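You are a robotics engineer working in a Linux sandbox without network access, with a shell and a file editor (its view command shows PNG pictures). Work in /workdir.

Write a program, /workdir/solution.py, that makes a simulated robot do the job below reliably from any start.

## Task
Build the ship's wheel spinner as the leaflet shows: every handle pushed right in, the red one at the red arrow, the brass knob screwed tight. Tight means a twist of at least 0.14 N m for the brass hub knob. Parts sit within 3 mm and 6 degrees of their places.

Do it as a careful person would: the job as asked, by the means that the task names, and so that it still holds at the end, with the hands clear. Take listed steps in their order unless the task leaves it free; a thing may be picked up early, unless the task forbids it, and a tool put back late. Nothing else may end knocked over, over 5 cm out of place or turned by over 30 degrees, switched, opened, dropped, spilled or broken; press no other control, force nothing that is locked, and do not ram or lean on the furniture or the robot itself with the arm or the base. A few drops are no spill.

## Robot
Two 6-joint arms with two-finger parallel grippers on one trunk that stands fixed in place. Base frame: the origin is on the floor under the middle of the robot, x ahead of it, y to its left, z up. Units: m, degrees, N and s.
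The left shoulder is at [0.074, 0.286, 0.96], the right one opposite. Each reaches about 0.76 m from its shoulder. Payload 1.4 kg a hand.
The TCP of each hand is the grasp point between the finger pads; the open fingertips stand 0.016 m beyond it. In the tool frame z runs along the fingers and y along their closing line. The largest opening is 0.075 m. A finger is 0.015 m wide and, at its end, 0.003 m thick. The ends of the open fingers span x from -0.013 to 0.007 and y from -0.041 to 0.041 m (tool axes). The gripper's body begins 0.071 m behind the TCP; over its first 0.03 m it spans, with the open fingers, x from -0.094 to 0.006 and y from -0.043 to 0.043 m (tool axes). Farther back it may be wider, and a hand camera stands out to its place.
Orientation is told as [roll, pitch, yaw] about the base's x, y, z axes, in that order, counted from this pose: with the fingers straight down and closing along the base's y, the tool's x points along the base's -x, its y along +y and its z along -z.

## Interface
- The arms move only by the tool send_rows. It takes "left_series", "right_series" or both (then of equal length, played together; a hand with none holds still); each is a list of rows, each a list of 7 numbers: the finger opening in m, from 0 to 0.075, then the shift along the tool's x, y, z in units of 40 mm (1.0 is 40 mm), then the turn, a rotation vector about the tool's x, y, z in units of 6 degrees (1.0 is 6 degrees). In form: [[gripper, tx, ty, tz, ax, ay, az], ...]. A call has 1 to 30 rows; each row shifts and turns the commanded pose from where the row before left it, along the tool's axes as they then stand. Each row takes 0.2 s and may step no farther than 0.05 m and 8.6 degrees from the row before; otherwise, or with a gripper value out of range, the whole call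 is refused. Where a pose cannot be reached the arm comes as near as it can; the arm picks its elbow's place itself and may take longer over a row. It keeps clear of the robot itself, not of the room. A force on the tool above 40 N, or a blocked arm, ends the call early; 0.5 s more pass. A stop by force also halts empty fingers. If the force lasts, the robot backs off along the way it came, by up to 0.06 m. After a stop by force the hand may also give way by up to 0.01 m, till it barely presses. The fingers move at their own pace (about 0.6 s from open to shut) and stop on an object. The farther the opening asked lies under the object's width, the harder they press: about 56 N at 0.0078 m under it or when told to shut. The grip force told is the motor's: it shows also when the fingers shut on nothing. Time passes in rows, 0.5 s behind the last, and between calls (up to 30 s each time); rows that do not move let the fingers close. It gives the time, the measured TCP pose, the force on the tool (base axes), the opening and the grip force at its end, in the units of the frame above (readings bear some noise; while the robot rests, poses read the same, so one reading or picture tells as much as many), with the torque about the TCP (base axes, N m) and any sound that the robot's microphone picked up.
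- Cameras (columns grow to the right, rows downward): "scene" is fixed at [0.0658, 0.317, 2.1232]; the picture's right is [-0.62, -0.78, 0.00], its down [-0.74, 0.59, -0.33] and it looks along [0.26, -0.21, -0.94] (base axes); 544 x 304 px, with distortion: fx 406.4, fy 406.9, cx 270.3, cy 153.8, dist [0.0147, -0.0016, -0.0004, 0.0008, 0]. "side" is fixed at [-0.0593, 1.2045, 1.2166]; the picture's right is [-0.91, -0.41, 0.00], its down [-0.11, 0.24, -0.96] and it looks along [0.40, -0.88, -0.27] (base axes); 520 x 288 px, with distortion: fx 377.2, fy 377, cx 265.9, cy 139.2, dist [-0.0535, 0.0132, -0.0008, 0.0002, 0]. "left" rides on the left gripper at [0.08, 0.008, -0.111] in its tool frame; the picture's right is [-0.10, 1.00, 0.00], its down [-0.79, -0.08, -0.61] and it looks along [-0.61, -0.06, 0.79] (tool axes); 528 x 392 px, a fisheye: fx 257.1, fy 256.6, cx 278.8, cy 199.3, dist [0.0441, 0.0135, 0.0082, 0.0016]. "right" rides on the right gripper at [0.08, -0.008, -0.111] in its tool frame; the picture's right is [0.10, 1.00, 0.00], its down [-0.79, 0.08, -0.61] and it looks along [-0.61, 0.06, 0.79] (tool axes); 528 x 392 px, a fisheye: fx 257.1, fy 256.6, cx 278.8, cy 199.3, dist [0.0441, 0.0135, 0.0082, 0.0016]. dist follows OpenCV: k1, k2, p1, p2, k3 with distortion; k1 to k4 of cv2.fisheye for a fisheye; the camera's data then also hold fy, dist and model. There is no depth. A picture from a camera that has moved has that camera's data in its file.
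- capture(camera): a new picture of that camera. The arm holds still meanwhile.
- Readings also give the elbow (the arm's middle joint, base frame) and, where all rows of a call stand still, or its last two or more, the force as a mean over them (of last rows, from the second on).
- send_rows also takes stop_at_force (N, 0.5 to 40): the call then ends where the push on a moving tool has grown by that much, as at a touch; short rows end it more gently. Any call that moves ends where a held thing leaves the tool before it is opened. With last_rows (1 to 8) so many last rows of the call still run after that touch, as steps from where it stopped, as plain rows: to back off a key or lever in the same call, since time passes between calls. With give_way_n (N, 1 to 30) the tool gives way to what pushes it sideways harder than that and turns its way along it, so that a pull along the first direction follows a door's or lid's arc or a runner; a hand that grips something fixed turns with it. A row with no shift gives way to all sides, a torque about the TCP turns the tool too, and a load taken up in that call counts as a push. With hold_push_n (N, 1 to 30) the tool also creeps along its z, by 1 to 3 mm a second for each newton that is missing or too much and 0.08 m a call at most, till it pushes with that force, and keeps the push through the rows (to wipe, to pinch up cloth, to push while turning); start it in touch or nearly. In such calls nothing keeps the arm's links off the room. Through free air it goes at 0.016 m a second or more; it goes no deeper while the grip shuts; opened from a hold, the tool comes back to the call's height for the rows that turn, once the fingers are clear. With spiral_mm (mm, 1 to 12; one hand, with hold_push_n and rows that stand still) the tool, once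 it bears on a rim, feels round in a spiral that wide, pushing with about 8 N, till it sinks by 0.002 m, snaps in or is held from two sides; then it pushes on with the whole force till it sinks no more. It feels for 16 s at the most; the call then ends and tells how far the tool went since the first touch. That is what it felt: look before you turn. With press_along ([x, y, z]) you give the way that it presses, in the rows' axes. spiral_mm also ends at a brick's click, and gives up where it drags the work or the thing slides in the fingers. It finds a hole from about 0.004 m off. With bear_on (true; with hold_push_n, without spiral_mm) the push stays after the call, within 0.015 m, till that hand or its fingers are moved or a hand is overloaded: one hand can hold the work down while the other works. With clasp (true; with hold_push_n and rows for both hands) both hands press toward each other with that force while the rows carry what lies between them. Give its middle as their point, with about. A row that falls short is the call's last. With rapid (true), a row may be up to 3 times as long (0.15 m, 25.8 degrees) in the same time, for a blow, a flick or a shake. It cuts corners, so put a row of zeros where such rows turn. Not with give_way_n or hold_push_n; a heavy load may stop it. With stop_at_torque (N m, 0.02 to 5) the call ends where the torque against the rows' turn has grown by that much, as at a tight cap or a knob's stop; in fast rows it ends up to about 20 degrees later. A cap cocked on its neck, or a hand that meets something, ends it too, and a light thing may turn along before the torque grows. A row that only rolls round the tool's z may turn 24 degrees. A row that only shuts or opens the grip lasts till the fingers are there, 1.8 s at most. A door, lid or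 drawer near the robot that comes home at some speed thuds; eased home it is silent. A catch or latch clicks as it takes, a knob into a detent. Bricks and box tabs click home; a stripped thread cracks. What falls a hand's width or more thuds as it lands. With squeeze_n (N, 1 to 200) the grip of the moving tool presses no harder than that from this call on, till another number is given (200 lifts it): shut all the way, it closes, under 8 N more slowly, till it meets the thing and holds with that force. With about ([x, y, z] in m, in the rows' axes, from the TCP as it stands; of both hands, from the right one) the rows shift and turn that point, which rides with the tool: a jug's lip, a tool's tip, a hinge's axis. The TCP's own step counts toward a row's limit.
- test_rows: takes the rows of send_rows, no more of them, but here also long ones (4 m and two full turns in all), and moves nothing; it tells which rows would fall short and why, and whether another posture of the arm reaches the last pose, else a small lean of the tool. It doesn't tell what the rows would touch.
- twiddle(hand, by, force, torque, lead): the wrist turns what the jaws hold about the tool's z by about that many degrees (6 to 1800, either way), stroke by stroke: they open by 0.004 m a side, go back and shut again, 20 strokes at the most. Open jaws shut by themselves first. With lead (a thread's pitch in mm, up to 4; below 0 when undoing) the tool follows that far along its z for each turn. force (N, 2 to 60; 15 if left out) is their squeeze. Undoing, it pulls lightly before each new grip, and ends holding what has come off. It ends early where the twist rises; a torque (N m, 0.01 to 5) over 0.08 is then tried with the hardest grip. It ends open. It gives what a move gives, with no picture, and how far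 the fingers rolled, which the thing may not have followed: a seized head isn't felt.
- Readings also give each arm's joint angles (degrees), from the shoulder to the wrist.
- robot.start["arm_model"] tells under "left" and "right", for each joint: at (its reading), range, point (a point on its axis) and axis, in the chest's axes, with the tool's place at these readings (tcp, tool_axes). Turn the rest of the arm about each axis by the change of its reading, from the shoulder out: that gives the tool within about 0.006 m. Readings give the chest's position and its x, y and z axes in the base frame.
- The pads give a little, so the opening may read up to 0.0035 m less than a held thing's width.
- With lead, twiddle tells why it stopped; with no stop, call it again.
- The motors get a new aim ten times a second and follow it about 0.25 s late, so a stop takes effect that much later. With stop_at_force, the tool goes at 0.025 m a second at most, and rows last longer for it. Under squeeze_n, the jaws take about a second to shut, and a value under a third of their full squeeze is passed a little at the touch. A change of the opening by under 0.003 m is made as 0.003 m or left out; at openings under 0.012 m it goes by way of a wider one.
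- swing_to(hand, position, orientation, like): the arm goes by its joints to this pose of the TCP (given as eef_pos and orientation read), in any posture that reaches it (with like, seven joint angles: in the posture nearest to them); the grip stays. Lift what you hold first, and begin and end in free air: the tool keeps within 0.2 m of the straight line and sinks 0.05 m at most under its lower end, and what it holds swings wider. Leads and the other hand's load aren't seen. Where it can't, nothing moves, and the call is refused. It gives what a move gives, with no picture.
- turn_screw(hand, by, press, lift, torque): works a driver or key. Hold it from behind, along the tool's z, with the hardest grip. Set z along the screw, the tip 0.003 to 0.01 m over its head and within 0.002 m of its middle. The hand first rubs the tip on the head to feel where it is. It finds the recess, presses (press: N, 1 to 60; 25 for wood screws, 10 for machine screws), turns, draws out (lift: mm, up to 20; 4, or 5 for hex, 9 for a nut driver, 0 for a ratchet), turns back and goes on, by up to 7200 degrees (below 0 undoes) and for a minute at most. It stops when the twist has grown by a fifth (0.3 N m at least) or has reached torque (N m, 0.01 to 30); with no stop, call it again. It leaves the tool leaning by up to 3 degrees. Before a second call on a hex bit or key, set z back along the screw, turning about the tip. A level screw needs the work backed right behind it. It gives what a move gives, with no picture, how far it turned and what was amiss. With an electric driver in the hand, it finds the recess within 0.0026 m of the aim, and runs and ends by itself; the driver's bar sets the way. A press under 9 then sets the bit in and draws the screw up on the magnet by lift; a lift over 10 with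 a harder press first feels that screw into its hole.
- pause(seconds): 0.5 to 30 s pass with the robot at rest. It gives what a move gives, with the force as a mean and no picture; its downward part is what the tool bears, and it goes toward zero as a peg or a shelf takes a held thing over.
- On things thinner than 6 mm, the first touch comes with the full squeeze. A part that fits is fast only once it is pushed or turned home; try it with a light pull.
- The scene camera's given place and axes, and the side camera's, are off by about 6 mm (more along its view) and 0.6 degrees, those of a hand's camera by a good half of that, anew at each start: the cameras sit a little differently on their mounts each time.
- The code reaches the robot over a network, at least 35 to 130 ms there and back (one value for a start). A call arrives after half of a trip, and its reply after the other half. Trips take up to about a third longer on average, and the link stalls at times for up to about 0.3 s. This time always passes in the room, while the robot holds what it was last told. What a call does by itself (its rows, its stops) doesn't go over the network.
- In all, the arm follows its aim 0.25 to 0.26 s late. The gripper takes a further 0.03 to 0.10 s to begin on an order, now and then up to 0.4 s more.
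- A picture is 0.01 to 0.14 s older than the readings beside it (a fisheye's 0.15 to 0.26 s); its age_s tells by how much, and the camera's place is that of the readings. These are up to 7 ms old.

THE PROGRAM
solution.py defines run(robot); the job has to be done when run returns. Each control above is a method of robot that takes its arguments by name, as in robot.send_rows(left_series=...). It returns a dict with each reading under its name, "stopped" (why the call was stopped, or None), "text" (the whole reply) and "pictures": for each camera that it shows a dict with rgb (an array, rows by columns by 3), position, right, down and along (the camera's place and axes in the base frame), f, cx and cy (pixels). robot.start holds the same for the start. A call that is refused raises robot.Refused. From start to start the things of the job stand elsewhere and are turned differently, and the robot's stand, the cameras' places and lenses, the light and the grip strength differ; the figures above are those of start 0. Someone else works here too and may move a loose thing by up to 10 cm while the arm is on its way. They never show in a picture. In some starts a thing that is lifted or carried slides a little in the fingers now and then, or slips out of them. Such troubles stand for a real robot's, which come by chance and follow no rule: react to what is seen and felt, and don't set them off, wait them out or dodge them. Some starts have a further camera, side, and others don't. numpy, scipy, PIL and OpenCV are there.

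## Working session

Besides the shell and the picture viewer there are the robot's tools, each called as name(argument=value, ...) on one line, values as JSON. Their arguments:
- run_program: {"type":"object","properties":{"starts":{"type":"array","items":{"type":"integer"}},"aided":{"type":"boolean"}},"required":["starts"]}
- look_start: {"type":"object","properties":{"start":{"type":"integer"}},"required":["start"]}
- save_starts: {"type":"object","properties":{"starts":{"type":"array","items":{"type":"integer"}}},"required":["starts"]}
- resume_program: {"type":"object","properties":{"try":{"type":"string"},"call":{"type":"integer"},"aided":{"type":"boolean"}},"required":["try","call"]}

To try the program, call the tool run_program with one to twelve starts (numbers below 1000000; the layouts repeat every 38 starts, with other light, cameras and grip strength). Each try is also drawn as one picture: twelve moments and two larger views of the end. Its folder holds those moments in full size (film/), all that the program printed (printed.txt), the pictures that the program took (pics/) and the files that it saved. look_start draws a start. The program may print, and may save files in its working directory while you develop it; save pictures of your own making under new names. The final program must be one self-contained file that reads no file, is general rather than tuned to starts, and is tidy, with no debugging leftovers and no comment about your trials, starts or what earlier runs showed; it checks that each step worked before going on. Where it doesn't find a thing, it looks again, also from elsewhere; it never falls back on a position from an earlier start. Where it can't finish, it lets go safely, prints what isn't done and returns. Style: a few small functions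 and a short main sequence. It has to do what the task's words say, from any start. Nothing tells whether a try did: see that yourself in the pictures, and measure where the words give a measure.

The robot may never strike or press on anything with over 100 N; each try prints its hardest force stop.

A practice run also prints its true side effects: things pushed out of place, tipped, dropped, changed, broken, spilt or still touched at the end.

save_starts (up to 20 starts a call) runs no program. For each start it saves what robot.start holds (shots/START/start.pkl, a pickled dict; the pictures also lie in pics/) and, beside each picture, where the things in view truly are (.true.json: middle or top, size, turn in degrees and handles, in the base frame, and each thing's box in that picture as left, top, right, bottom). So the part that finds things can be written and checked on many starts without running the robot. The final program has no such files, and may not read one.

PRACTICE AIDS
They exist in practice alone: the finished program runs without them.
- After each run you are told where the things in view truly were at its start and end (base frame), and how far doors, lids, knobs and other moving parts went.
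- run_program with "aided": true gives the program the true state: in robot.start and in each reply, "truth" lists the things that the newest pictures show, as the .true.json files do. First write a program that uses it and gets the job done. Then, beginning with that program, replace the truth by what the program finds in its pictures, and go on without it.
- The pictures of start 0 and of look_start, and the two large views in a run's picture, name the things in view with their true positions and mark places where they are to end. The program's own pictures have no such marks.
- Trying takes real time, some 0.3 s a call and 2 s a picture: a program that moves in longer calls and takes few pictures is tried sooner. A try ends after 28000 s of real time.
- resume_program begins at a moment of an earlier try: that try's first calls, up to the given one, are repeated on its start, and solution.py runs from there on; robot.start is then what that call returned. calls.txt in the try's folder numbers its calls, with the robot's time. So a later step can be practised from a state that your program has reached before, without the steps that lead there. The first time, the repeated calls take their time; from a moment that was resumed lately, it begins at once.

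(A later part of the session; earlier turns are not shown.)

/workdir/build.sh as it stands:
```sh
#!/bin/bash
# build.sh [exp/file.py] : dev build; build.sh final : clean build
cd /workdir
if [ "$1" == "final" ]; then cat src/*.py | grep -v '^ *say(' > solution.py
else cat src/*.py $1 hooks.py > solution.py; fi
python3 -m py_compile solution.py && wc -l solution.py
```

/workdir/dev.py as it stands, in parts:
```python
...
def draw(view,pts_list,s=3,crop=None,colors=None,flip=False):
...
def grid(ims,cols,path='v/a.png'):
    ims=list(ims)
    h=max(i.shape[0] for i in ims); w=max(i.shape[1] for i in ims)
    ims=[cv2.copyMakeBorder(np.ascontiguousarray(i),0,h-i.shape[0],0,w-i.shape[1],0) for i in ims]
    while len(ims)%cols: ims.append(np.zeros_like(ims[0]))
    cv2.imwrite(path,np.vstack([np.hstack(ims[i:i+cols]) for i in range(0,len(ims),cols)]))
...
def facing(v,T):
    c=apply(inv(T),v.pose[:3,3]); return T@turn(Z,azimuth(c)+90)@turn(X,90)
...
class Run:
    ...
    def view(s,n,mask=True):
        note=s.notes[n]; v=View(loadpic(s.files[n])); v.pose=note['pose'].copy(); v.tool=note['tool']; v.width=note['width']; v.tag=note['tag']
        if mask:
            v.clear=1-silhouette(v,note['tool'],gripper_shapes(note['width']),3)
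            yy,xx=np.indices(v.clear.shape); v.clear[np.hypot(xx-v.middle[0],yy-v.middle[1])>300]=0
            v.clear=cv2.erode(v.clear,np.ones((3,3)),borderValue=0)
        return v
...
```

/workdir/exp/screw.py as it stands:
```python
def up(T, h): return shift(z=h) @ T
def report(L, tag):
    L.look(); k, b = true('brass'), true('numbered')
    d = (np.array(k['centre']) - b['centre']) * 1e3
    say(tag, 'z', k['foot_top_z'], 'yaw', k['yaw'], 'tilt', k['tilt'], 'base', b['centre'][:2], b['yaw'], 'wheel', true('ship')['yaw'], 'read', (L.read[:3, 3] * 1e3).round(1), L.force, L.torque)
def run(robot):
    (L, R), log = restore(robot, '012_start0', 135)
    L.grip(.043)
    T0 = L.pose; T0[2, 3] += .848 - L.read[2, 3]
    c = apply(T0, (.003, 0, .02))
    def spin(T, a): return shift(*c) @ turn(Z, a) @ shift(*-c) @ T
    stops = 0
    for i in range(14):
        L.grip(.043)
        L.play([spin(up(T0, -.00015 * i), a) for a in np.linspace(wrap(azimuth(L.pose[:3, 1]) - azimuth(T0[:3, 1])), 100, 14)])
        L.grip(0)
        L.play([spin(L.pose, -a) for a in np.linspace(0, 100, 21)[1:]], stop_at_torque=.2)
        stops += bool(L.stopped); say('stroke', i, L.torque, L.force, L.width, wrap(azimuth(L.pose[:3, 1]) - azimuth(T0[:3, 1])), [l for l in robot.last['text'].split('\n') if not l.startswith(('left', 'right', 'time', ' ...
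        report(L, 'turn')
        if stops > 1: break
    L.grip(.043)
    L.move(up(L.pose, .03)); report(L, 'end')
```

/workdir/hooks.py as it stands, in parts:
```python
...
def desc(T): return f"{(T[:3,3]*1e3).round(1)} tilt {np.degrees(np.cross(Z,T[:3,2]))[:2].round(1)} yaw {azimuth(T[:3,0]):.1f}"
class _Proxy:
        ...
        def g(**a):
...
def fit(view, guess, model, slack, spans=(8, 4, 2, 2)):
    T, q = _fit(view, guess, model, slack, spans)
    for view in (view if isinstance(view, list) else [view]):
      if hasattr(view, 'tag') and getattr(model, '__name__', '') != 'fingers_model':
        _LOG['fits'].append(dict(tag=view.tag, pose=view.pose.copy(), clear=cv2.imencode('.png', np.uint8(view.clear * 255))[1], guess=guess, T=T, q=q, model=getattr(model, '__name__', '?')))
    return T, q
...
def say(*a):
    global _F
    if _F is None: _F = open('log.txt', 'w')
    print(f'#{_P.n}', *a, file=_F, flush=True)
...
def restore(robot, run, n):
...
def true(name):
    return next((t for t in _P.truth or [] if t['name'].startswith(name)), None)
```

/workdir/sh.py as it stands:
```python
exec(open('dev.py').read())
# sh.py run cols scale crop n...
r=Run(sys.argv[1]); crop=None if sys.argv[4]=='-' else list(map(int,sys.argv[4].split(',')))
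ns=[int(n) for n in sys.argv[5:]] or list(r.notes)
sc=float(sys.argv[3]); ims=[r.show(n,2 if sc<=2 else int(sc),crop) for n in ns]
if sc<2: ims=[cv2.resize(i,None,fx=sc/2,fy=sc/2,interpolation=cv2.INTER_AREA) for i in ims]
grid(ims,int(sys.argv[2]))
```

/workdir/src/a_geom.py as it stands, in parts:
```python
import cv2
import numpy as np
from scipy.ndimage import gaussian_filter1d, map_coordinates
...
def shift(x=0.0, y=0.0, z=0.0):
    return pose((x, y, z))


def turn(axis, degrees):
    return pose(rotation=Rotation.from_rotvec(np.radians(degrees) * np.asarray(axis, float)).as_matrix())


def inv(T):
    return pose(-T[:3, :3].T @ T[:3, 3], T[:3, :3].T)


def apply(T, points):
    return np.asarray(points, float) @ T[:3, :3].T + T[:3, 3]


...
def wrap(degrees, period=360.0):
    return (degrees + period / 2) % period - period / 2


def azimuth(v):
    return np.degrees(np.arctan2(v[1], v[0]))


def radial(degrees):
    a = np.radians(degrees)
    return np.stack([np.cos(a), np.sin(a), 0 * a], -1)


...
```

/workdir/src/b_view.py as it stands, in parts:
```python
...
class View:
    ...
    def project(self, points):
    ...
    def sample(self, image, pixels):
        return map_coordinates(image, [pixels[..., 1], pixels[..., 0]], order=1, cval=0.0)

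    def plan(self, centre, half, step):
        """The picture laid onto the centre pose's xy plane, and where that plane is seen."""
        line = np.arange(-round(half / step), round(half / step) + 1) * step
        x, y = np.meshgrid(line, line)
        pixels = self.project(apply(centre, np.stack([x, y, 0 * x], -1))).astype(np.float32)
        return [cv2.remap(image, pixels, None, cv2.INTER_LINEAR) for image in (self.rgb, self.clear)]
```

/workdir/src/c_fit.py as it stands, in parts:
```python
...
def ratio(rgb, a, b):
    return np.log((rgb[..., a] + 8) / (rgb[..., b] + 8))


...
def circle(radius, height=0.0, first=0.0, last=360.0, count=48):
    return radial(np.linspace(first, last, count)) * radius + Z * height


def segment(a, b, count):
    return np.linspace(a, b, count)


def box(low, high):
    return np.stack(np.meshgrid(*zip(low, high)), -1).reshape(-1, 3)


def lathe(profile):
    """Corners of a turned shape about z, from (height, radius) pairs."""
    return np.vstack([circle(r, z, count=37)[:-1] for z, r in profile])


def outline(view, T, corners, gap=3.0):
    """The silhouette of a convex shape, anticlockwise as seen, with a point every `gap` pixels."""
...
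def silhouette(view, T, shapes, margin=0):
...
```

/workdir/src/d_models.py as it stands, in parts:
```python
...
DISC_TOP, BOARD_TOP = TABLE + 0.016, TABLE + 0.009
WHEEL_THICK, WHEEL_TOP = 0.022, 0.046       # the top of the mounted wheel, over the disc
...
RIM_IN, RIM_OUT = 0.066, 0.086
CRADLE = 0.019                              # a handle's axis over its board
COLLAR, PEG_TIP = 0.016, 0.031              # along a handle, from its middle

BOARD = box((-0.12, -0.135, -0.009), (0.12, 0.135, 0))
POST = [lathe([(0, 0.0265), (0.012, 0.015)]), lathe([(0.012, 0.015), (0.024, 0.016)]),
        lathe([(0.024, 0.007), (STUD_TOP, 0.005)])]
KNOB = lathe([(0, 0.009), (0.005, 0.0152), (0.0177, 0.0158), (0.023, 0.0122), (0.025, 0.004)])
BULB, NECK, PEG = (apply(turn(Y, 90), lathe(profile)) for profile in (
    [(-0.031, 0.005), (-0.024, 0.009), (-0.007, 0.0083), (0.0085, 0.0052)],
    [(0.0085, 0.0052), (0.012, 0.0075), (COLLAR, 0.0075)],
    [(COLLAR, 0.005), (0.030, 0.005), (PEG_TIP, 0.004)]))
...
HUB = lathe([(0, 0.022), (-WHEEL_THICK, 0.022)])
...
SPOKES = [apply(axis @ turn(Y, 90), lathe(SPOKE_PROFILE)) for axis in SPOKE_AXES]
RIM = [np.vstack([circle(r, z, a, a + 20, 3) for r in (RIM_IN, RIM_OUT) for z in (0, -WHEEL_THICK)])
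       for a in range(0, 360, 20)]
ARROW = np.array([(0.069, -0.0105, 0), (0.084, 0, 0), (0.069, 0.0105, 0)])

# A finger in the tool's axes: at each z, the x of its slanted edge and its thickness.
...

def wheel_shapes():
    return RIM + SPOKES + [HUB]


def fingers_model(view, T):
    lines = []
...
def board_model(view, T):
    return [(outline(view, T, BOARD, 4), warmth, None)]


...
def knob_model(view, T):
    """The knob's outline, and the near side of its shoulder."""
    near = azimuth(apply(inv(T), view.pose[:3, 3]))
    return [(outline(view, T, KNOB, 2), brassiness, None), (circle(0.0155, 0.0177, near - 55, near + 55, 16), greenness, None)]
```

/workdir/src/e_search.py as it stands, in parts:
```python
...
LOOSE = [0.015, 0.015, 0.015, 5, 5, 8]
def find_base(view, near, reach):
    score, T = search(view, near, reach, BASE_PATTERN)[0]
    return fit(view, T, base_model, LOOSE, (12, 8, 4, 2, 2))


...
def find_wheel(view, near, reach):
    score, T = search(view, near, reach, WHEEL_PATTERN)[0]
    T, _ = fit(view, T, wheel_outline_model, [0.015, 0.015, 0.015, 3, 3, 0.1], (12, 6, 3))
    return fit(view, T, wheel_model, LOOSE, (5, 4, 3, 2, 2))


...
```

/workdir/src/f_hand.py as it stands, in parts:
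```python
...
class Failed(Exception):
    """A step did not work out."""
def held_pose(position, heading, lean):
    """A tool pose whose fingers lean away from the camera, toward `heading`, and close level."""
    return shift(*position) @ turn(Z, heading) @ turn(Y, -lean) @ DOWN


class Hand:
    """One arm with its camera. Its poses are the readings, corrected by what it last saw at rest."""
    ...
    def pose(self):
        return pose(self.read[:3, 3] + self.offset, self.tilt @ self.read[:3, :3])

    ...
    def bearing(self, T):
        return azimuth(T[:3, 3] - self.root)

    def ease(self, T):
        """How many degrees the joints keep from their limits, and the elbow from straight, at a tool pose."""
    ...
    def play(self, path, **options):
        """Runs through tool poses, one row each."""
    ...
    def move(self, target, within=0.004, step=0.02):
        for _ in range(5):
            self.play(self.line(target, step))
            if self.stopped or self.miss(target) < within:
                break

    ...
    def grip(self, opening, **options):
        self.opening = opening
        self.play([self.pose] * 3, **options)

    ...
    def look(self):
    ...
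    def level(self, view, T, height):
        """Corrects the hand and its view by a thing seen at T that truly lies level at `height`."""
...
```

```bash
cd /workdir; cat runs/016_start0/log.txt | cut -c1-250
```

```text
#5 stroke 0 [ 0.07 -0.16  0.07] [-10.5   5.6   0.9] 0.0307 0.992196593221621 []
#7 turn z [0.824, 0.85] yaw 10.0 tilt 0 base [0.519, 0.099] -86.0 wheel -81.0 read [517.2  90.8 844.8] [-10.4   6.1   0.6] [ 0.1  -0.26  0.06]
#11 stroke 1 [ 0.29 -0.33  0.12] [-2.3  1.7  2.1] 0.0309 0.4625902217428006 []
#13 turn z [0.824, 0.849] yaw -84.0 tilt 0 base [0.519, 0.097] -86.0 wheel -80.0 read [517.6  92.4 846. ] [-6.3  3.   2.5] [ 0.27 -0.52  0.14]
#17 stroke 2 [0.4  0.1  0.13] [ 7.6 -1.8  5.2] 0.0308 0.16240229132992567 []
#19 turn z [0.824, 0.849] yaw 176.0 tilt 0 base [0.521, 0.093] -84.0 wheel -77.0 read [519.2  92.2 847.1] [ 5.4 -2.   4.6] [0.3  0.03 0.05]
#23 stroke 3 [-0.12  0.06  0.05] [-3.5  1.8  0.7] 0.0304 0.4615992009410377 []
#25 turn z [0.823, 0.849] yaw 77.0 tilt 0 base [0.521, 0.092] -84.0 wheel -77.0 read [518.4  93.4 848.8] [-3.7  1.8 -0.1] [0.01 0.24 0.01]
#29 stroke 4 [-0.04 -0.21  0.15] [-11.1   3.9   0. ] 0.0309 0.9931463416538406 []
#31 turn z [0.823, 0.848] yaw -21.0 tilt 0 base [0.521, 0.092] -84.0 wheel -77.0 read [518.4  93.3 846.3] [-7.8  3.2  0. ] [ 0.03 -0.12  0.14]
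#35   send_rows stopped: stopped in row 3 (left hand): the torque grew by the amount asked; the commanded pose is now the measured one
#35 stroke 5 [ 0.06  0.02 -0.14] [-2.7  2.1 -1. ] 0.0311 88.6437417741148 ['stopped in row 3 (left hand): the torque grew by the amount asked; the commanded pose is now the measured one']
#37 turn z [0.823, 0.848] yaw -32.0 tilt 0 base [0.521, 0.092] -84.0 wheel -74.0 read [516.8  86.7 848.1] [-2.4  1.5 -1.2] [ 0.   -0.06 -0.09]
#41   send_rows stopped: stopped in row 3 (left hand): the torque grew by the amount asked; the commanded pose is now the measured one
#41 stroke 6 [-0.13 -0.18 -0.22] [-7.8  4.7  0.2] 0.0304 96.47042589698088 ['stopped in row 3 (left hand): the torque grew by the amount asked; the commanded pose is now the measured one']
#43 turn z [0.823, 0.848] yaw -36.0 tilt 0 base [0.521, 0.093] -84.0 wheel -74.0 read [516.4  86.5 846.6] [-5.3  3.   0.2] [-0.09 -0.1  -0.18]
#48 end z [0.823, 0.848] yaw -36.0 tilt 0 base [0.521, 0.093] -84.0 wheel -74.0 read [516.1  85.6 877.4] [-0.6  0.6 -2.3] [-0.05  0.01 -0.04]
```

```bash
cd /workdir; python3 - <<'E'
s=open('exp/screw.py').read()
s=s[:s.index('def run')]+'''def run(robot):
    (L, R), log = restore(robot, '012_start0', 135)
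    c = apply(L.pose, (.003, 0, .02))
    def spin(T, a): return shift(*c) @ turn(Z, a) @ shift(*-c) @ T
    for way, tq in ((1, .08), (1, .12), (1, .16), (1, .2), (-1, .2), (-1, .3), (-1, .4), (-1, .5), (-1, .7), (-1, 1.)):
        a0 = azimuth(L.pose[:3, 1])
        L.play([spin(L.pose, way * a) for a in np.linspace(0, 16, 9)[1:]], stop_at_torque=tq)
        say('stroke', way, tq, L.torque, L.force, L.width, round(wrap(azimuth(L.pose[:3, 1]) - a0), 1), [l[:40] for l in robot.last['text'].split('\\n') if not l.startswith(('left', 'right', 'time', 'chest', 'truth'))])
        report(L, 'turn')
    L.grip(.043)
    L.move(up(L.pose, .03)); report(L, 'end')
'''
open('exp/screw2.py','w').write(s)
E
./build.sh exp/screw2.py
```

```text
665 solution.py
```

resume_program(try="016_start0", call=275, aided=true)

```text
start 0: the program ran to its end; ended at 471 s after 35 calls; force stops 0; side effects: none; picture: runs/017_start0/film.png
truly, at the start (base frame, m): numbered spinner base middle [0.515, 0.097, 0.797], turned -84.0 degrees; ship wheel middle [0.475, 0.397, 0.78], turned -86.0 degrees; wheel handle middle [0.432, -0.152, 0.788], turned 172.0 degrees; wheel handle middle [0.432, -0.277, 0.788], turned 172.0 degrees; wheel handle middle [0.49, -0.152, 0.788], turned 172.0 degrees; red wheel handle middle [0.49, -0.277, 0.788], turned 172.0 degrees; wheel handle middle [0.548, -0.152, 0.788], turned 172.0 degrees; wheel handle middle [0.548, -0.277, 0.788], turned 172.0 degrees; brass hub knob middle [0.625, -0.181, 0.781], turned -116.0 degrees; handle board middle [0.512, -0.215, 0.773], turned -90.0 degrees
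truly, at the end (base frame, m): numbered spinner base middle [0.521, 0.095, 0.797], turned -106.0 degrees; ship wheel middle [0.52, 0.095, 0.811], turned -95.0 degrees; wheel handle middle [0.432, -0.152, 0.788], turned 178.0 degrees; wheel handle middle [0.432, -0.277, 0.788], turned 178.0 degrees; wheel handle middle [0.49, -0.152, 0.788], turned 178.0 degrees; red wheel handle middle [0.49, -0.277, 0.788], turned 178.0 degrees; wheel handle middle [0.548, -0.152, 0.788], turned 178.0 degrees; wheel handle middle [0.548, -0.277, 0.788], turned 178.0 degrees; brass hub knob middle [0.521, 0.095, 0.836], turned -62.0 degrees; spinner leaflet middle [0.77, 0.08, 0.893], turned -90.0 degrees; handle board middle [0.512, -0.215, 0.773], turned -90.0 degrees; wheel board middle [0.499, 0.446, 0.771], turned -89.0 degrees; striped menu card middle [0.744, 0.456, 0.802], turned -55.0 degrees
calls 35 cpu 0 robot time 471.1
```

```bash
cd /workdir; cat runs/017_start0/log.txt | grep -v 'send_rows stopped' | cut -c1-200
```

```text
#1 stroke 1 0.08 [-0.18 -0.28 -0.17] [-8.9  5.4 -0.5] 0.0304 16.4 []
#3 turn z [0.823, 0.848] yaw -19.0 tilt 0 base [0.52, 0.093] -84.0 wheel -74.0 read [517.7  85.2 846.9] [-7.6  4.3 -0.3] [-0.24 -0.22 -0.16]
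#4 stroke 1 0.12 [ 0.29  0.51 -0.03] [ 0.9  0.3 -0.1] 0.0304 15.8 []
#6 turn z [0.823, 0.848] yaw -4.0 tilt 0 base [0.52, 0.093] -84.0 wheel -74.0 read [518.5  84.3 846.5] [ 0.4  0.1 -0.7] [ 0.28  0.39 -0.08]
#7 stroke 1 0.16 [-0.03 -0.29 -0.08] [-8.9  5.1  0.2] 0.0304 16.6 []
#9 turn z [0.823, 0.848] yaw 13.0 tilt 0 base [0.52, 0.093] -84.0 wheel -74.0 read [520.4  84.9 845.8] [-8.4  4.2  0.2] [-0.09 -0.27 -0.08]
#10 stroke 1 0.2 [-0.1  -0.47 -0.04] [-10.2   6.2   0.7] 0.0304 16.0 []
#12 turn z [0.823, 0.848] yaw 29.0 tilt 0 base [0.52, 0.093] -84.0 wheel -74.0 read [521.5  83.6 845.5] [-9.8  4.8  0.5] [-0.18 -0.42 -0.04]
#13 stroke -1 0.2 [0.15 0.28 0.04] [-5.   2.5  0.1] 0.0304 -15.3 []
#15 turn z [0.823, 0.848] yaw 14.0 tilt 0 base [0.519, 0.092] -84.0 wheel -74.0 read [519.7  83.  845.8] [-8.3  3.2 -0.8] [-0.09 -0.06  0.01]
#16 stroke -1 0.3 [0.29 0.18 0.02] [-7.4  3.5  0.6] 0.0304 -16.3 []
#18 turn z [0.823, 0.848] yaw -3.0 tilt 0 base [0.519, 0.092] -84.0 wheel -74.0 read [518.   84.  846.3] [-4.2  1.9 -0.3] [ 0.16  0.14 -0.03]
#19 stroke -1 0.4 [0.46 0.51 0.12] [10.8 -5.7  2.8] 0.0304 -15.4 []
#21 turn z [0.823, 0.848] yaw -18.0 tilt 0 base [0.519, 0.092] -84.0 wheel -74.0 read [517.   85.9 846.5] [ 8.2 -4.7  1.4] [0.41 0.3  0.12]
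#22 stroke -1 0.5 [ 0.03 -0.12  0.25] [ 4.4 -3.5  2. ] 0.0304 -14.7 []
#24 turn z [0.823, 0.848] yaw -33.0 tilt 0 base [0.519, 0.092] -84.0 wheel -74.0 read [515.7  86.  847. ] [ 2.8 -1.4  1.6] [-0.03 -0.06  0.22]
#25 stroke -1 0.7 [ 0.05 -0.07  0.53] [-7.3  2.1 -0.3] 0.0304 -14.6 []
#27 turn z [0.823, 0.848] yaw -47.0 tilt 0 base [0.518, 0.095] -91.0 wheel -80.0 read [514.2  89.7 846.7] [-7.4  2.9  0.4] [ 0.09 -0.06  0.51]
#28 stroke -1 1.0 [ 0.14 -0.01  0.58] [-7.8  2.5 -1.2] 0.0304 -16.1 []
#30 turn z [0.823, 0.848] yaw -62.0 tilt 0 base [0.521, 0.095] -106.0 wheel -95.0 read [515.6  91.1 846.9] [-4.6  1.1 -0.8] [0.15 0.01 0.51]
#35 end z [0.823, 0.848] yaw -62.0 tilt 0 base [0.521, 0.095] -106.0 wheel -95.0 read [515.2  89.7 876.9] [ 2.1 -0.1 -2.6] [-0.02 -0.01 -0.04]
```

```bash
cd /workdir; cat > t10.py <<'E'
exec(open('dev.py').read())
ims=[]
for d,ns,z in (('runs/017_start0',(3,12,35),.0468),('runs/016_start0',(31,),.047),('runs/014_start0',(12,),.0542),('runs/014_start0',(18,),.054)):
  r=Run(d)
  for n in ns:
    v=r.view(n); b=[t for t in r.notes[n]['truth'] if t['name'].startswith('numb')][0]; w=[t for t in r.notes[n]['truth'] if t['name'].startswith('ship')][0]
    B,q=find_base(v,shift(*b['centre'][:2],DISC_TOP),.04)
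    W,qw=find_wheel(v,B@shift(z=WHEEL_TOP),.02)
    clear=v.clear.copy(); v.clear=clear*(1-silhouette(v,W,wheel_shapes(),2))
    B,q=fit(v,B,base_model,LOOSE,(6,3,2,2)); v.clear=clear
    K=B@shift(z=z)
    K2,qk=fit(v,K,knob_model,[.01,.01,.0001,.1,.1,.1],(6,3,2,2))
    eye=apply(inv(B),v.pose[:3,3]); a=azimuth(-eye)
    print(n,round(q,2),round(qw,2),(inv(B)@W)[:3,3].round(4)*1e3,'knob out/side',(apply(turn(Z,-a),(inv(B)@K2)[:3,3])*1e3).round(1),round(qk,2),'elev',np.degrees(np.arctan2(eye[2]-z-.012,np.hypot(*eye[:2]))).round(1), 'in tool',(inv(v.tool)@K)[:3,3].round(4)*1e3)
    F=facing(v,K)
    c=v.project(apply(K,(0,0,.012))); 
    crop=[c[0]-45,c[1]-40,c[0]+45,c[1]+40]
    ims.append(draw(v,[v.project(apply(K,outline(v,K,KNOB,3))),v.project(apply(K,circle(.0155,.0177,count=30)))],5,crop,flip=True))
grid(ims,3)
E
python3 t10.py
```

```text
3 0.88 0.34 [ 8.   5.5 50.8] knob out/side [-0.8  0.5 46.8] 0.5 elev 36.1 in tool [-0.3 -0.3 20.9]
12 0.96 0.8 [ 0.2 -0.3 46.3] knob out/side [ 0.1  0.1 46.8] 0.48 elev 36.7 in tool [-0.1  0.1 21.1]
35 0.99 0.83 [ 0.4 -0.2 46. ] knob out/side [-1.6  0.3 46.8] 0.6 elev 43.1 in tool [ 9.7  1.7 48.2]
31 0.37 0.82 [-12.2 -10.4  46.3] knob out/side [-2.5  0.6 47. ] 0.04 elev 37.4 in tool [ 8.6 13.6 20. ]
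12 0.16 0.21 [ -7.  -16.3  39.2] knob out/side [-0.3  0.7 54.2] 0.12 elev 30.8 in tool [ 4.7 16.3  9.7]
18 0.99 0.83 [-0.2  0.2 46. ] knob out/side [-0.9 -0.3 54. ] 0.38 elev 35.0 in tool [ 2.7 -0.4 20.6]
```

View /workdir/v/a.png

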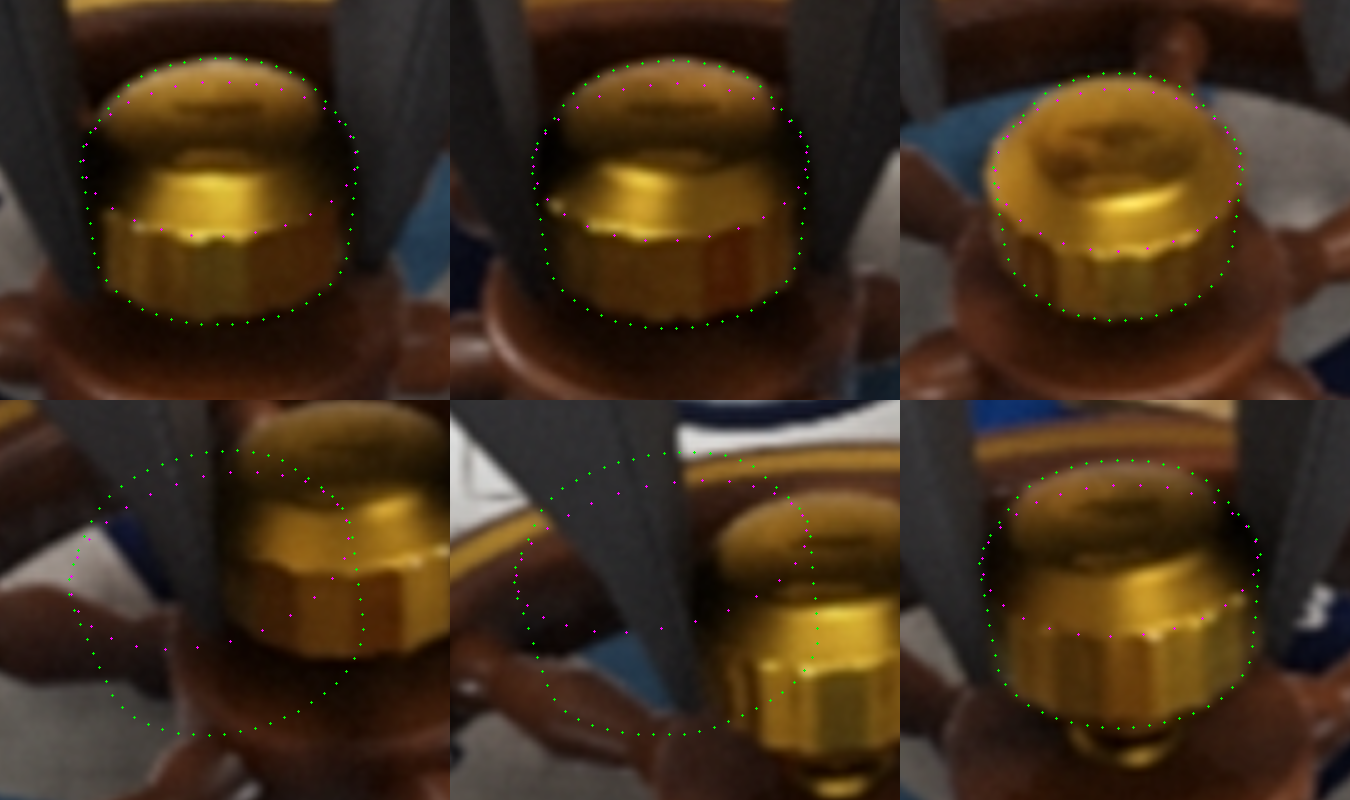

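```bash
cd /workdir; python3 sh.py runs/012_start0 2 1.3 - 3 62 68 37; python3 - <<'E'
import pickle
log=pickle.load(open('/workdir/runs/012_start0/log.pkl','rb'))
print([n['tag'] for n in log['notes']][:20])
E
```

```text
[(3, 'right'), (6, 'left'), (9, 'left'), (12, 'left'), (16, 'left'), (23, 'left'), (26, 'left'), (29, 'left'), (37, 'left'), (43, 'left'), (50, 'left'), (56, 'left'), (62, 'right'), (68, 'right'), (75, 'right'), (78, 'right'), (82, 'right'), (92, 'left'), (96, 'left'), (103, 'left')]
```

View /workdir/v/a.png

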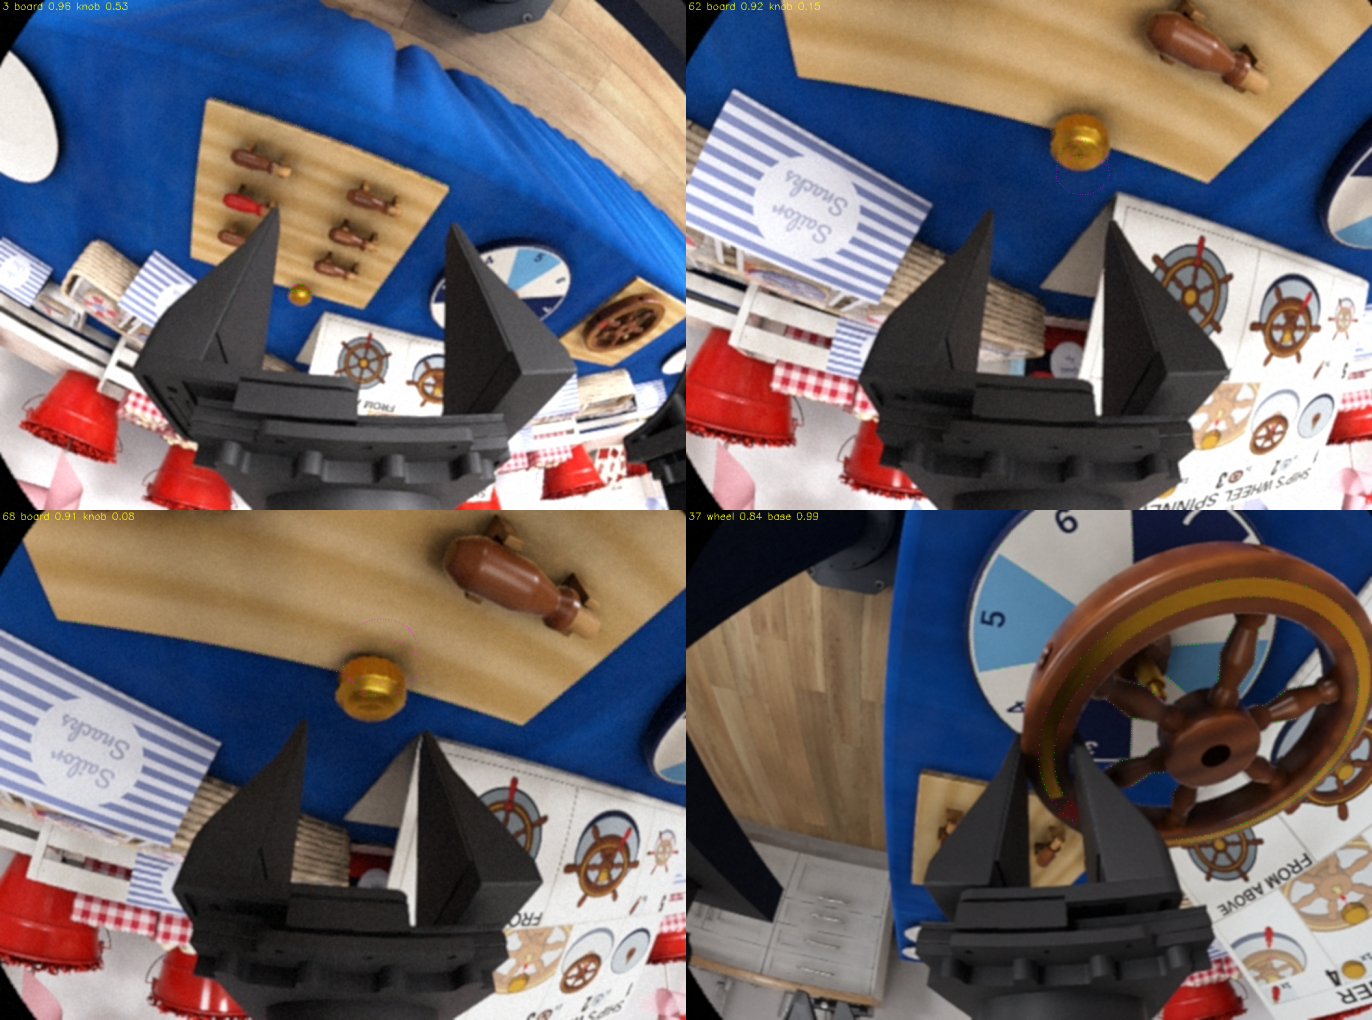

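```bash
cd /workdir; cat > t11.py <<'E'
exec(open('dev.py').read())
st=pickle.load(open('shots/0/start.pkl','rb'))
def mk(name):
    h=Hand.__new__(Hand); h.root=np.array(st["chest position"])+np.array(st["arm_model"][name]["point"][0])*[1,1,0]; h.tilt=np.eye(3); h.offset=np.zeros(3); return h
L,R=mk('left'),mk('right')
def things(s):
    T={}
    for f in glob.glob(f'shots/{s}/pics/*.true.json'):
        d=json.load(open(f))
        for t in (d if isinstance(d,list) else d['things']): T[(t['name'],tuple(t['centre']))]=t
    return list(T.values())
if __name__=='__main__':
  for s in range(38):
    T=things(s); g=lambda n:[t for t in T if n in t['name']]
    b=np.array(g('numbered')[0]['centre']); by=g('handle board')[0]['yaw']; H=g('wheel handle')
    hy=wrap(by+180,180)%180
    out=[]
    for lean in (10,20,30):
        pick=min(R.ease(held_pose(np.array(h['centre'])+[0,0,z],hy,lean)@shift(z=-.01)) for h in H for z in (0,.06))
        br=R.bearing(shift(*b))
        ins=min(R.ease(held_pose(np.r_[b[:2],.811+z]-r*radial(br),br,lean)@shift(z=-.01)) for r in (.09,.14) for z in (0,.03))
        bl=L.bearing(shift(*b))
        kn=min(L.ease(held_pose(np.r_[b[:2],z],bl+a,lean)@shift(z=-.01)) for a in (-50,0,50) for z in (.834,.87))
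        out.append(f'{pick:4.0f}{ins:4.0f}{kn:4.0f}')
    print(s,b[:2],f'{br:.0f} {bl:.0f}',' |'.join(out))
E
python3 t11.py; python3 -c "
import pickle;st=pickle.load(open('/workdir/shots/0/start.pkl','rb'));m=st['arm_model']['right'];print(m['range'],m['at'])"
```

```text
0 [0.515 0.097] 41 -24   -3  -5   3 |  10  30  24 |  12  50  38
1 [0.43  0.209] 54 -14    5 -36  35 |  21  15  44 |  32  40  52
2 [0.474 0.085] 43 -27    6  26  21 |  12  47  33 |   9  63  45
3 [0.371 0.093] 52 -34   32  40  35 |  29  56  44 |  21  73  53
4 [0.44  0.158] 50 -20   20   6  32 |  27  34  41 |  28  53  51
5 [0.463 0.124] 46 -24   20  14  27 |  26  39  37 |  26  56  48
6 [0.546 0.034] 35 -29   14  10 -54 |  11  37 -32 |   5  55   5
7 [0.491 0.169] 47 -17  -26 -42  25 |  -2   9  36 |  11  36  46
8 [0.415 0.215] 55 -13   13 -33  36 |  27  17  45 |  36  41  53
9 [0.456 0.154] 49 -20   18  -3  30 |  26  31  40 |  26  50  49
10 [0.538 0.197] 46 -12  -36 -86  11 | -20 -48  29 |  12   2  41
11 [0.468 0.177] 49 -17    2 -35  29 |  20  16  39 |  31  40  49
12 [0.42  0.055] 45 -34   23  40  28 |  17  56  38 |  10  72  48
13 [0.514 0.115] 42 -22   13 -25  10 |  14  24  28 |  10  45  41
14 [0.488 0.138] 46 -21  -27 -23  23 |  -4  25  35 |  10  46  46
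15 [0.513 0.004] 34 -33   15  33 -44 |  10  51 -22 |   3  69  15
16 [0.446 0.123] 48 -25   21  22  29 |  27  44  39 |  27  61  49
17 [0.421 0.109] 49 -28   33  33  32 |  28  51  41 |  20  69  50
18 [0.492 0.181] 48 -15   18 -50  25 |  30  -1  36 |  35  32  47
19 [0.433 0.148] 50 -22   24  15  32 |  26  40  42 |  25  57  51
20 [0.467 0.203] 51 -13    8 -50  30 |  22  -2  40 |  29  31  50
21 [0.413 0.088] 48 -31   31  37  31 |  25  54  41 |  17  71  50
22 [0.405 0.017] 43 -39   19  44  26 |  12  59  37 |   4  75  47
23 [0.44  0.078] 45 -30   26  35  27 |  28  52  37 |  25  70  48
24 [0.458 0.174] 50 -18   13 -28  30 |  26  22  40 |  30  44  50
25 [0.399 0.057] 46 -36   17  42  30 |  10  57  40 |   2  73  50
26 [0.396 0.038] 45 -38   25  43  29 |  18  59  39 |   9  74  49
27 [0.521 0.112] 42 -22  -11 -27   4 |   7  22  24 |  13  44  38
28 [0.467 0.137] 47 -22   23   4  27 |  31  33  38 |  32  52  48
29 [0.428 0.126] 49 -25   26  28  32 |  27  48  41 |  23  64  51
30 [0.467 0.125] 46 -23   22  11  26 |  26  37  37 |  25  55  47
31 [0.447 0.14 ] 49 -22   26  13  30 |  30  38  40 |  28  56  50
32 [0.478 0.166] 48 -18   20 -33  27 |  27  17  38 |  28  41  48
33 [0.507 0.186] 47 -14  -39 -61  23 | -25 -25  34 |   3  24  45
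34 [0.519 0.057] 38 -28   14  17 -27 |  10  40  10 |   4  58  28
35 [0.518 0.183] 47 -14  -37 -65  20 | -22 -29  32 |   7  21  44
[[-148.0, 173.0], [-88.0, 118.0], [0.0, 0.0], [2.0, 175.0], [-88.0, 88.0], [2.0, 178.0], [-118.0, 118.0]] [24.42, 5.18, 0.0, 88.34, 86.2, 89.68, 24.22]Traceback (most recent call last):
  File "/workdir/t11.py", line 15, in <module>
    b=np.array(g('numbered')[0]['centre']); by=g('handle board')[0]['yaw']; H=g('wheel handle')
                                               ~~~~~~~~~~~~~~~~~^^^
IndexError: list index out of range
```

```bash
cd /workdir; cat > src/e_search.py <<'E'


# ---------------------------------------------------------------- searching

def match(image, seen, template, weight):
    """Normalised correlation of a template with the seen part of an image, lower where little is seen."""
    def over(a, b):
        return cv2.filter2D(np.float64(a), -1, np.float64(b), borderType=cv2.BORDER_CONSTANT)

    count = np.maximum(over(seen, weight), 1e-6)
    mean_i, mean_t = over(seen * image, weight) / count, over(seen, weight * template) / count
    spread_i = over(seen * image ** 2, weight) / count - mean_i ** 2
    spread_t = over(seen, weight * template ** 2) / count - mean_t ** 2
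    both = over(seen * image, weight * template) / count - mean_i * mean_t
    return both / np.sqrt((np.abs(spread_i) + 0.004) * (np.abs(spread_t) + 1e-3)) * np.sqrt(count / weight.sum())


def search(view, near, reach, part, count):
    """The likeliest poses of a part within `reach` of a pose, in that pose's plane."""
    rgb, seen = view.plan(near, reach + part.size, part.step)
    image = part.tone(rgb)
    line = np.arange(-round(part.size / part.step), round(part.size / part.step) + 1) * part.step
    grid = np.stack([*np.meshgrid(line, line), np.zeros((len(line),) * 2)], -1)
    eye = apply(inv(near), view.pose[:3, 3])
    scores = np.array([match(image, seen, *part.draw(*np.moveaxis(apply(back, grid), -1, 0)[:2], apply(back, eye)))
                       for back in (turn(Z, -yaw) for yaw in part.yaws)])
    rows, columns = (np.indices(image.shape) - len(image) // 2) * part.step
    best = np.where(np.hypot(rows, columns) <= reach, scores.max(0), -1)
    found = []
    for _ in range(count):
        at = np.unravel_index(np.argmax(best), best.shape)
        if best[at] > 0.25:
            found.append(near @ shift(columns[at], rows[at]) @ turn(Z, part.yaws[np.argmax(scores[:, at[0], at[1]])]))
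        best[np.hypot(rows - rows[at], columns - columns[at]) < 0.028] = -1
    return found


def draw_base(x, y, eye):
    r, field = np.hypot(x, y), (np.degrees(np.arctan2(y, x)) // 45 % 4).astype(int)
    return np.where(r < 0.109, np.array([0.5, 1, 0.1, 1])[field], 0.05), (r > 0.035) & (r < 0.13)


def draw_board(x, y, eye):
    beyond = np.maximum(abs(x) - 0.12, abs(y) - 0.135)
    return 1.0 * (beyond < 0), abs(beyond) < 0.03


def draw_shapes(shapes, margin):
    """Draws what the shapes cover of their xy plane, seen from the eye, and a margin (mm) around it."""
    def draw(x, y, eye):
        image = np.zeros((601, 601), np.uint8)
        for corners in shapes:
            flat = eye[:2] + (corners[:, :2] - eye[:2]) * eye[2] / np.maximum(eye[2] - corners[:, 2:], 0.01)
            cv2.fillConvexPoly(image, cv2.convexHull(np.int32(flat * 1000 + 300.5)), 1)
        at = np.int32(y * 1000 + 300.5), np.int32(x * 1000 + 300.5)
        return 1.0 * image[at], cv2.distanceTransform(1 - image, cv2.DIST_L2, 3)[at] < margin
    return draw


def dial_tone(rgb):
    return rgb[..., 0] / 200


def pine_tone(rgb):
    return np.clip(ratio(rgb, 0, 2) + 0.8, 0, 1)


def brown_tone(rgb):
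    return np.clip((ratio(rgb, 0, 1) - 0.25) / 0.4, 0, 1)


def brass_tone(rgb):
    return np.clip((ratio(rgb, 1, 2) - 0.6) / 0.6, 0, 1)


# How a part is searched for (its tone, its picture, half that picture's size, its grain, its turns),
# and then fitted (its edges, how far off the search may be, the share of the edges that must agree).
Part = namedtuple("Part", "name tone draw size step yaws model slack enough")
LOOSE = [0.015, 0.015, 0.015, 5, 5, 8]
FLAT = [0.01, 0.01, 0.0001, 0.1, 0.1, 8]
BASE = Part("base", dial_tone, draw_base, 0.13, 0.004, range(0, 180, 10), base_model, LOOSE, 0.7)
BOARD = Part("handle board", pine_tone, draw_board, 0.2, 0.006, range(-30, 31, 6), board_model, LOOSE, 0.6)
WHEEL = Part("wheel", brown_tone, draw_shapes(WHEEL_SHAPES, 20), 0.14, 0.003, range(-30, 30, 6), wheel_model, LOOSE, 0.5)
KNOB = Part("knob", brass_tone, draw_shapes([KNOB_SHAPE], 14), 0.07, 0.002, [0], knob_model, FLAT, 0.4)
HANDLE = Part("handle", brown_tone, draw_shapes([BULB, NECK], 8), 0.05, 0.002, range(0, 360, 15), handle_model, FLAT, 0.45)


def track(view, part, guess, slack=None):
    """Fits a part near a guess, searching first narrowly and then more widely for its edges."""
    slack = part.slack if slack is None else slack
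    return max((fit(view, guess, part.model, slack, spans) for spans in ((5, 3, 2, 2), (16, 12, 8, 5, 3, 2, 2))),
               key=lambda found: found[1])


def find(view, part, near, reach, count=2):
    """The places of a part that the picture bears out, the best first: (pose, share) pairs."""
    found = [track(view, part, T) for T in search(view, near, reach, part, count)]
    return sorted((f for f in found if f[1] >= part.enough), key=lambda f: -f[1])


def arrow_marks(view, T):
    """How red the wheel's inlay is over each spoke."""
    spots = np.array([apply(turn(Z, a), box((0.0735, -0.002, 0), (0.078, 0.002, 0))) for a in range(0, 360, 60)])
    return np.mean(view.sample(ratio(view.rgb, 0, 1) * view.clear, view.project(apply(T, spots))), axis=1)
E
python3 - <<'E'
import re
p='/workdir/src/d_models.py'; s=open(p).read()
s=s.replace('BOARD = box','BOARD_SHAPE = box').replace('outline(view, T, BOARD, 4)','outline(view, T, BOARD_SHAPE, 4)')
s=s.replace('KNOB = lathe([(0, 0.009), (0.005, 0.0152)','KNOB_SHAPE = lathe([(0, 0.009), (0.006, 0.0152)').replace('outline(view, T, KNOB, 2)','outline(view, T, KNOB_SHAPE, 2)')
s=s.replace('ARROW = np.array([(0.069, -0.0105, 0), (0.084, 0, 0), (0.069, 0.0105, 0)])\n','WHEEL_SHAPES = RIM + SPOKES + [HUB]\n')
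s=s.replace('''def wheel_shapes():
    return RIM + SPOKES + [HUB]


''','')
open(p,'w').write(s)
p='/workdir/src/a_geom.py'; s=open(p).read()
s=s.replace('import cv2\n','from collections import namedtuple\n\nimport cv2\n',1); open(p,'w').write(s)
E
cat > t12.py <<'E'
exec(open('dev.py').read())
for d in sys.argv[2:]:
  for dd in sorted(glob.glob(d)):
    r=Run(dd); out=[]; t0=time.time()
    for n,note in r.notes.items():
        tw=[t for t in note['truth'] or [] if t['name']=='ship wheel']
        if not tw or tw[0]['tilt']>3 or note['tag'][1]!=sys.argv[1]: continue
        v=r.view(n); c=np.array(tw[0]['centre'])+[0,0,.011]
        px=v.project(c)
        if np.linalg.norm(v.pose[:3,3]-c)>.3 or not(80<px[0]<450 and 30<px[1]<300): continue
        F=find(v,WHEEL,shift(*c+[.03,-.04,0]),.12)
        out.append(f"{n}:{F[0][1]:.2f}/{np.linalg.norm(F[0][0][:3,3]-c)*1e3:.0f}" if F else f'{n}:FAIL')
    print(dd,' '.join(out),round((time.time()-t0)/max(1,len(out)),2))
E
python3 t12.py left 'runs/007*' 'runs/012*' 'runs/01[4-7]*'; python3 t12.py right 'runs/012*'
```

```text
runs/007_start0  0.06
runs/007_start10  0.06
runs/007_start15  0.06
runs/007_start22  0.05
runs/007_start26  0.05
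runs/007_start3  0.05
runs/007_start6  0.06
runs/007_start8  0.06
runs/012_start0 12:0.87/3 16:0.79/4 23:0.68/5 26:0.69/6 29:0.69/6 37:0.84/5 43:0.85/5 50:0.79/4 128:0.72/6 133:0.74/6 138:0.70/5 143:0.74/3 149:0.74/7 155:0.79/5 163:0.76/7 169:0.76/6 176:0.75/7 182:0.76/4 191:0.73/6 197:0.77/5 203:0.73/8 209:0.79/1 219:0.68/5 228:0.79/4 1.37
runs/014_start0 3:0.75/6 6:0.76/6 9:0.76/6 12:0.76/6 15:0.79/6 18:0.81/6 21:0.84/3 1.54
runs/015_start0 6:0.85/2 20:0.83/2 34:0.84/2 48:0.85/2 62:0.81/2 76:0.80/2 90:0.78/6 1.76
runs/016_start0 7:0.82/6 13:0.82/6 19:0.83/4 25:0.83/5 31:0.85/5 37:0.78/6 43:0.75/7 48:0.81/7 1.4
runs/017_start0 3:0.76/6 6:0.80/7 9:0.77/5 12:0.78/5 15:0.78/6 18:0.80/6 21:0.76/6 24:0.76/6 27:0.76/6 30:0.76/6 35:0.84/7 1.45
runs/012_start0 130:FAIL 135:FAIL 140:0.53/3 145:0.54/13 151:0.54/10 171:FAIL 178:FAIL 184:FAIL 2.02
```

```bash
cd /workdir; python3 - <<'E'
p='/workdir/src/b_view.py'; s=open(p).read()
s+='''
    def hide(self, T, shapes, margin=2):
        self.clear = self.clear * (1 - silhouette(self, T, shapes, margin))
'''
open(p,'w').write(s)
p='/workdir/src/a_geom.py'; s=open(p).read()
s=s.replace('''def inv(T):''','''def above(T, height):
    return shift(z=height) @ T


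def about(centre, degrees):
    """A turn about the upright through a pose."""
    return shift(*centre[:3, 3]) @ turn(Z, degrees) @ shift(*-centre[:3, 3])


def inv(T):''')
s=s.replace('''def radial(degrees):''','''def yaw(T):
    return azimuth(T[:3, 0])


def radial(degrees):''')
open(p,'w').write(s)
p='/workdir/src/e_search.py'; s=open(p).read()
s=s.replace('for back in (turn(Z, -yaw) for yaw in part.yaws)','for back in (turn(Z, -a) for a in part.yaws)')
open(p,'w').write(s)
E
cat > exp/handle.py <<'E'

def tr(name):
    t = true(name); return t and (t['centre'], t['yaw'], t['tilt'])
def rim_grip(wheel, angle, side, lean):
    return wheel @ held_pose(0.0755 * radial(angle) - 0.001 * Z - 0.007 * radial(angle + 90 * side), angle + 90 * side, lean)
def see_wheel(hand, near, view=None):
    view = view or hand.look()
    T, q = track(view, WHEEL, near)
    if q < .6:
        F = find(view, WHEEL, near, .12)
        if F: T, q = F[0]
    say(hand.name, 'wheel', round(q, 2), desc(T), tr('ship'), tr('numb'))
    if q < .4: raise Failed('wheel')
    T = T @ turn(Z, 60 * round(wrap(yaw(near) - yaw(T)) / 60))
    return hand.level(view, T, DISC_TOP + WHEEL_TOP), view

def present(L, wheel, target, lean=25):
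    """turn hole 0 to azimuth target"""
    hold = target + 210
    for _ in range(5):
        need = wrap(target - yaw(wheel))
        gap = min(range(30, 360, 60), key=lambda a: abs(wrap(yaw(wheel) + a - hold + np.clip(need, -30, 60))))
        by = need if abs(wrap(yaw(wheel) + gap + need - hold)) < 5 else wrap(hold + 45 * np.sign(need) - yaw(wheel) - gap)
        say('need', need, 'gap', gap, 'by', by)
        L.opening = .045
        L.move(above(rim_grip(wheel, gap, -1, lean), .04))
        wheel, _ = see_wheel(L, wheel)
        L.move(rim_grip(wheel, gap, -1, lean), .002, .008)
        L.grip(0); say('width', L.width)
        L.play([about(wheel, a) @ L.pose for a in np.linspace(0, by, int(abs(by) / 7) + 2)[1:]])
        wheel, _ = see_wheel(L, about(wheel, by) @ wheel)
        if by == need: return wheel
        L.grip(.045)
        L.move(above(L.pose, .04))

def handle_grip(handle, lean):
    return held_pose(apply(handle, (-.0045, 0, 0)), yaw(handle), lean) @ shift(z=-.009)

def run(robot):
    (L, R), log = restore(robot, '012_start0', 135)
    L.opening = .045
    L.move(above(L.pose, .03))
    L.move(held_pose((.45, .14, .95), -20, 10))
    view = L.look()
    wheel, q = find(view, WHEEL, shift(.5, .1, .822), .12)[0]
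    marks = arrow_marks(view, wheel); say('marks', marks)
    wheel = L.level(view, wheel @ turn(Z, 60 * np.argmax(marks)), .822)
    heading = R.bearing(wheel)
    wheel = present(L, wheel, heading + 180)
    R.move(held_pose((.33, -.20, .98), 15, 10))
    view = R.look()
    board = R.level(view, find(view, BOARD, shift(.46, -.2, BOARD_TOP), .2, 1)[0][0], BOARD_TOP)
    H = find(view, HANDLE, above(board, CRADLE), .2, 8)
    red = lambda T: float(view.sample(ratio(view.rgb, 0, 1), view.project(apply(T, segment((-.022, 0, .003), (-.002, 0, .003), 9)))).mean())
    for T, q in H: say('handle', round(q, 2), desc(inv(board) @ T), round(red(T), 2))
    handle = max((T for T, q in H), key=red); lean = 28
    R.opening = .04
    for h in (.06, .025):
        R.move(above(handle_grip(handle, lean), h), .002)
        view = R.look()
        T, q = track(view, BOARD, board); say('board', q, desc(T))
        if q > .6: board = R.level(view, T, BOARD_TOP)
        F = find(view, HANDLE, shift(*handle[:2, 3], BOARD_TOP + CRADLE) @ turn(Z, yaw(handle)), .03, 1); say([(round(q, 2), desc(T)) for T, q in F], tr('red'))
        if F: handle = F[0][0]
    R.move(handle_grip(handle, lean), .001, .008)
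    view = R.look(); T, q = track(view, HANDLE, handle); say('down', q, desc(inv(R.pose) @ T), tr('red'))
    R.grip(0); say('width', R.width)
    view = R.look(); T, q = track(view, HANDLE, T); say('gripped', q, desc(inv(R.pose) @ T), tr('red'))
    held = inv(R.pose) @ T
    R.move(above(R.pose, .04), step=.008)
    view = R.look(); T, q = track(view, HANDLE, R.pose @ held, [.002, .002, .002, .1, 5, 3]); say('lifted', q, desc(inv(R.pose) @ T), tr('red'))
    R.move(above(R.pose, .04))
    at = lambda gap: wheel @ shift(RIM_OUT + PEG_TIP + gap, 0, -.011) @ turn(Z, 180)
    for gap, h in ((.02, .06), (.02, .02), (.015, 0), (.004, 0)):
        R.move(above(at(gap), h) @ inv(held), .001)
        view = R.look(); view.hide(R.pose @ held, [BULB, NECK, PEG])
        try: wheel, _ = see_wheel(R, wheel, view)
        except Failed: pass
        say(desc(inv(at(0)) @ R.pose @ held), tr('red'))
E
./build.sh exp/handle.py; tail -2 runs/016_start0/calls.txt
```

```text
742 solution.py
279 435.4 s pause
280 435.4 s capture
```

resume_program(try="016_start0", call=280, aided=true)

```text
start 0: the program ran to its end; ended at 533 s after 80 calls; force stops 3, the hardest at 40 N; side effects: wheel rim is still touched; picture: runs/018_start0/film.png
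truly, at the start (base frame, m): numbered spinner base middle [0.515, 0.097, 0.797], turned -84.0 degrees; ship wheel middle [0.475, 0.397, 0.78], turned -86.0 degrees; wheel handle middle [0.432, -0.152, 0.788], turned 172.0 degrees; wheel handle middle [0.432, -0.277, 0.788], turned 172.0 degrees; wheel handle middle [0.49, -0.152, 0.788], turned 172.0 degrees; red wheel handle middle [0.49, -0.277, 0.788], turned 172.0 degrees; wheel handle middle [0.548, -0.152, 0.788], turned 172.0 degrees; wheel handle middle [0.548, -0.277, 0.788], turned 172.0 degrees; brass hub knob middle [0.625, -0.181, 0.781], turned -116.0 degrees; handle board middle [0.512, -0.215, 0.773], turned -90.0 degrees
truly, at the end (base frame, m): numbered spinner base middle [0.519, 0.079, 0.797], turned -5.0 degrees; ship wheel middle [0.519, 0.079, 0.811], turned 32.0 degrees; wheel handle middle [0.432, -0.152, 0.788], turned 178.0 degrees; wheel handle middle [0.432, -0.277, 0.788], turned 178.0 degrees; wheel handle middle [0.49, -0.152, 0.788], turned 178.0 degrees; red wheel handle middle [0.49, -0.277, 0.788], turned 178.0 degrees; wheel handle middle [0.548, -0.152, 0.788], turned 178.0 degrees; wheel handle middle [0.548, -0.277, 0.788], turned 178.0 degrees; brass hub knob middle [0.519, 0.079, 0.836], turned 44.0 degrees; handle board middle [0.512, -0.215, 0.773], turned -90.0 degrees; spinner leaflet middle [0.77, 0.08, 0.893], turned -90.0 degrees; striped menu card middle [0.727, -0.354, 0.799], turned -121.0 degrees; wheel board middle [0.499, 0.446, 0.771], turned -89.0 degrees; striped menu card middle [0.744, 0.456, 0.802], turned -55.0 degrees; wrapped whale biscuit middle [0.804, -0.385, 0.831], turned -119.0 degrees; wrapped whale biscuit middle [0.804, -0.385, 0.813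], turned -119.0 degrees
calls 80 cpu 25 robot time 532.8
```

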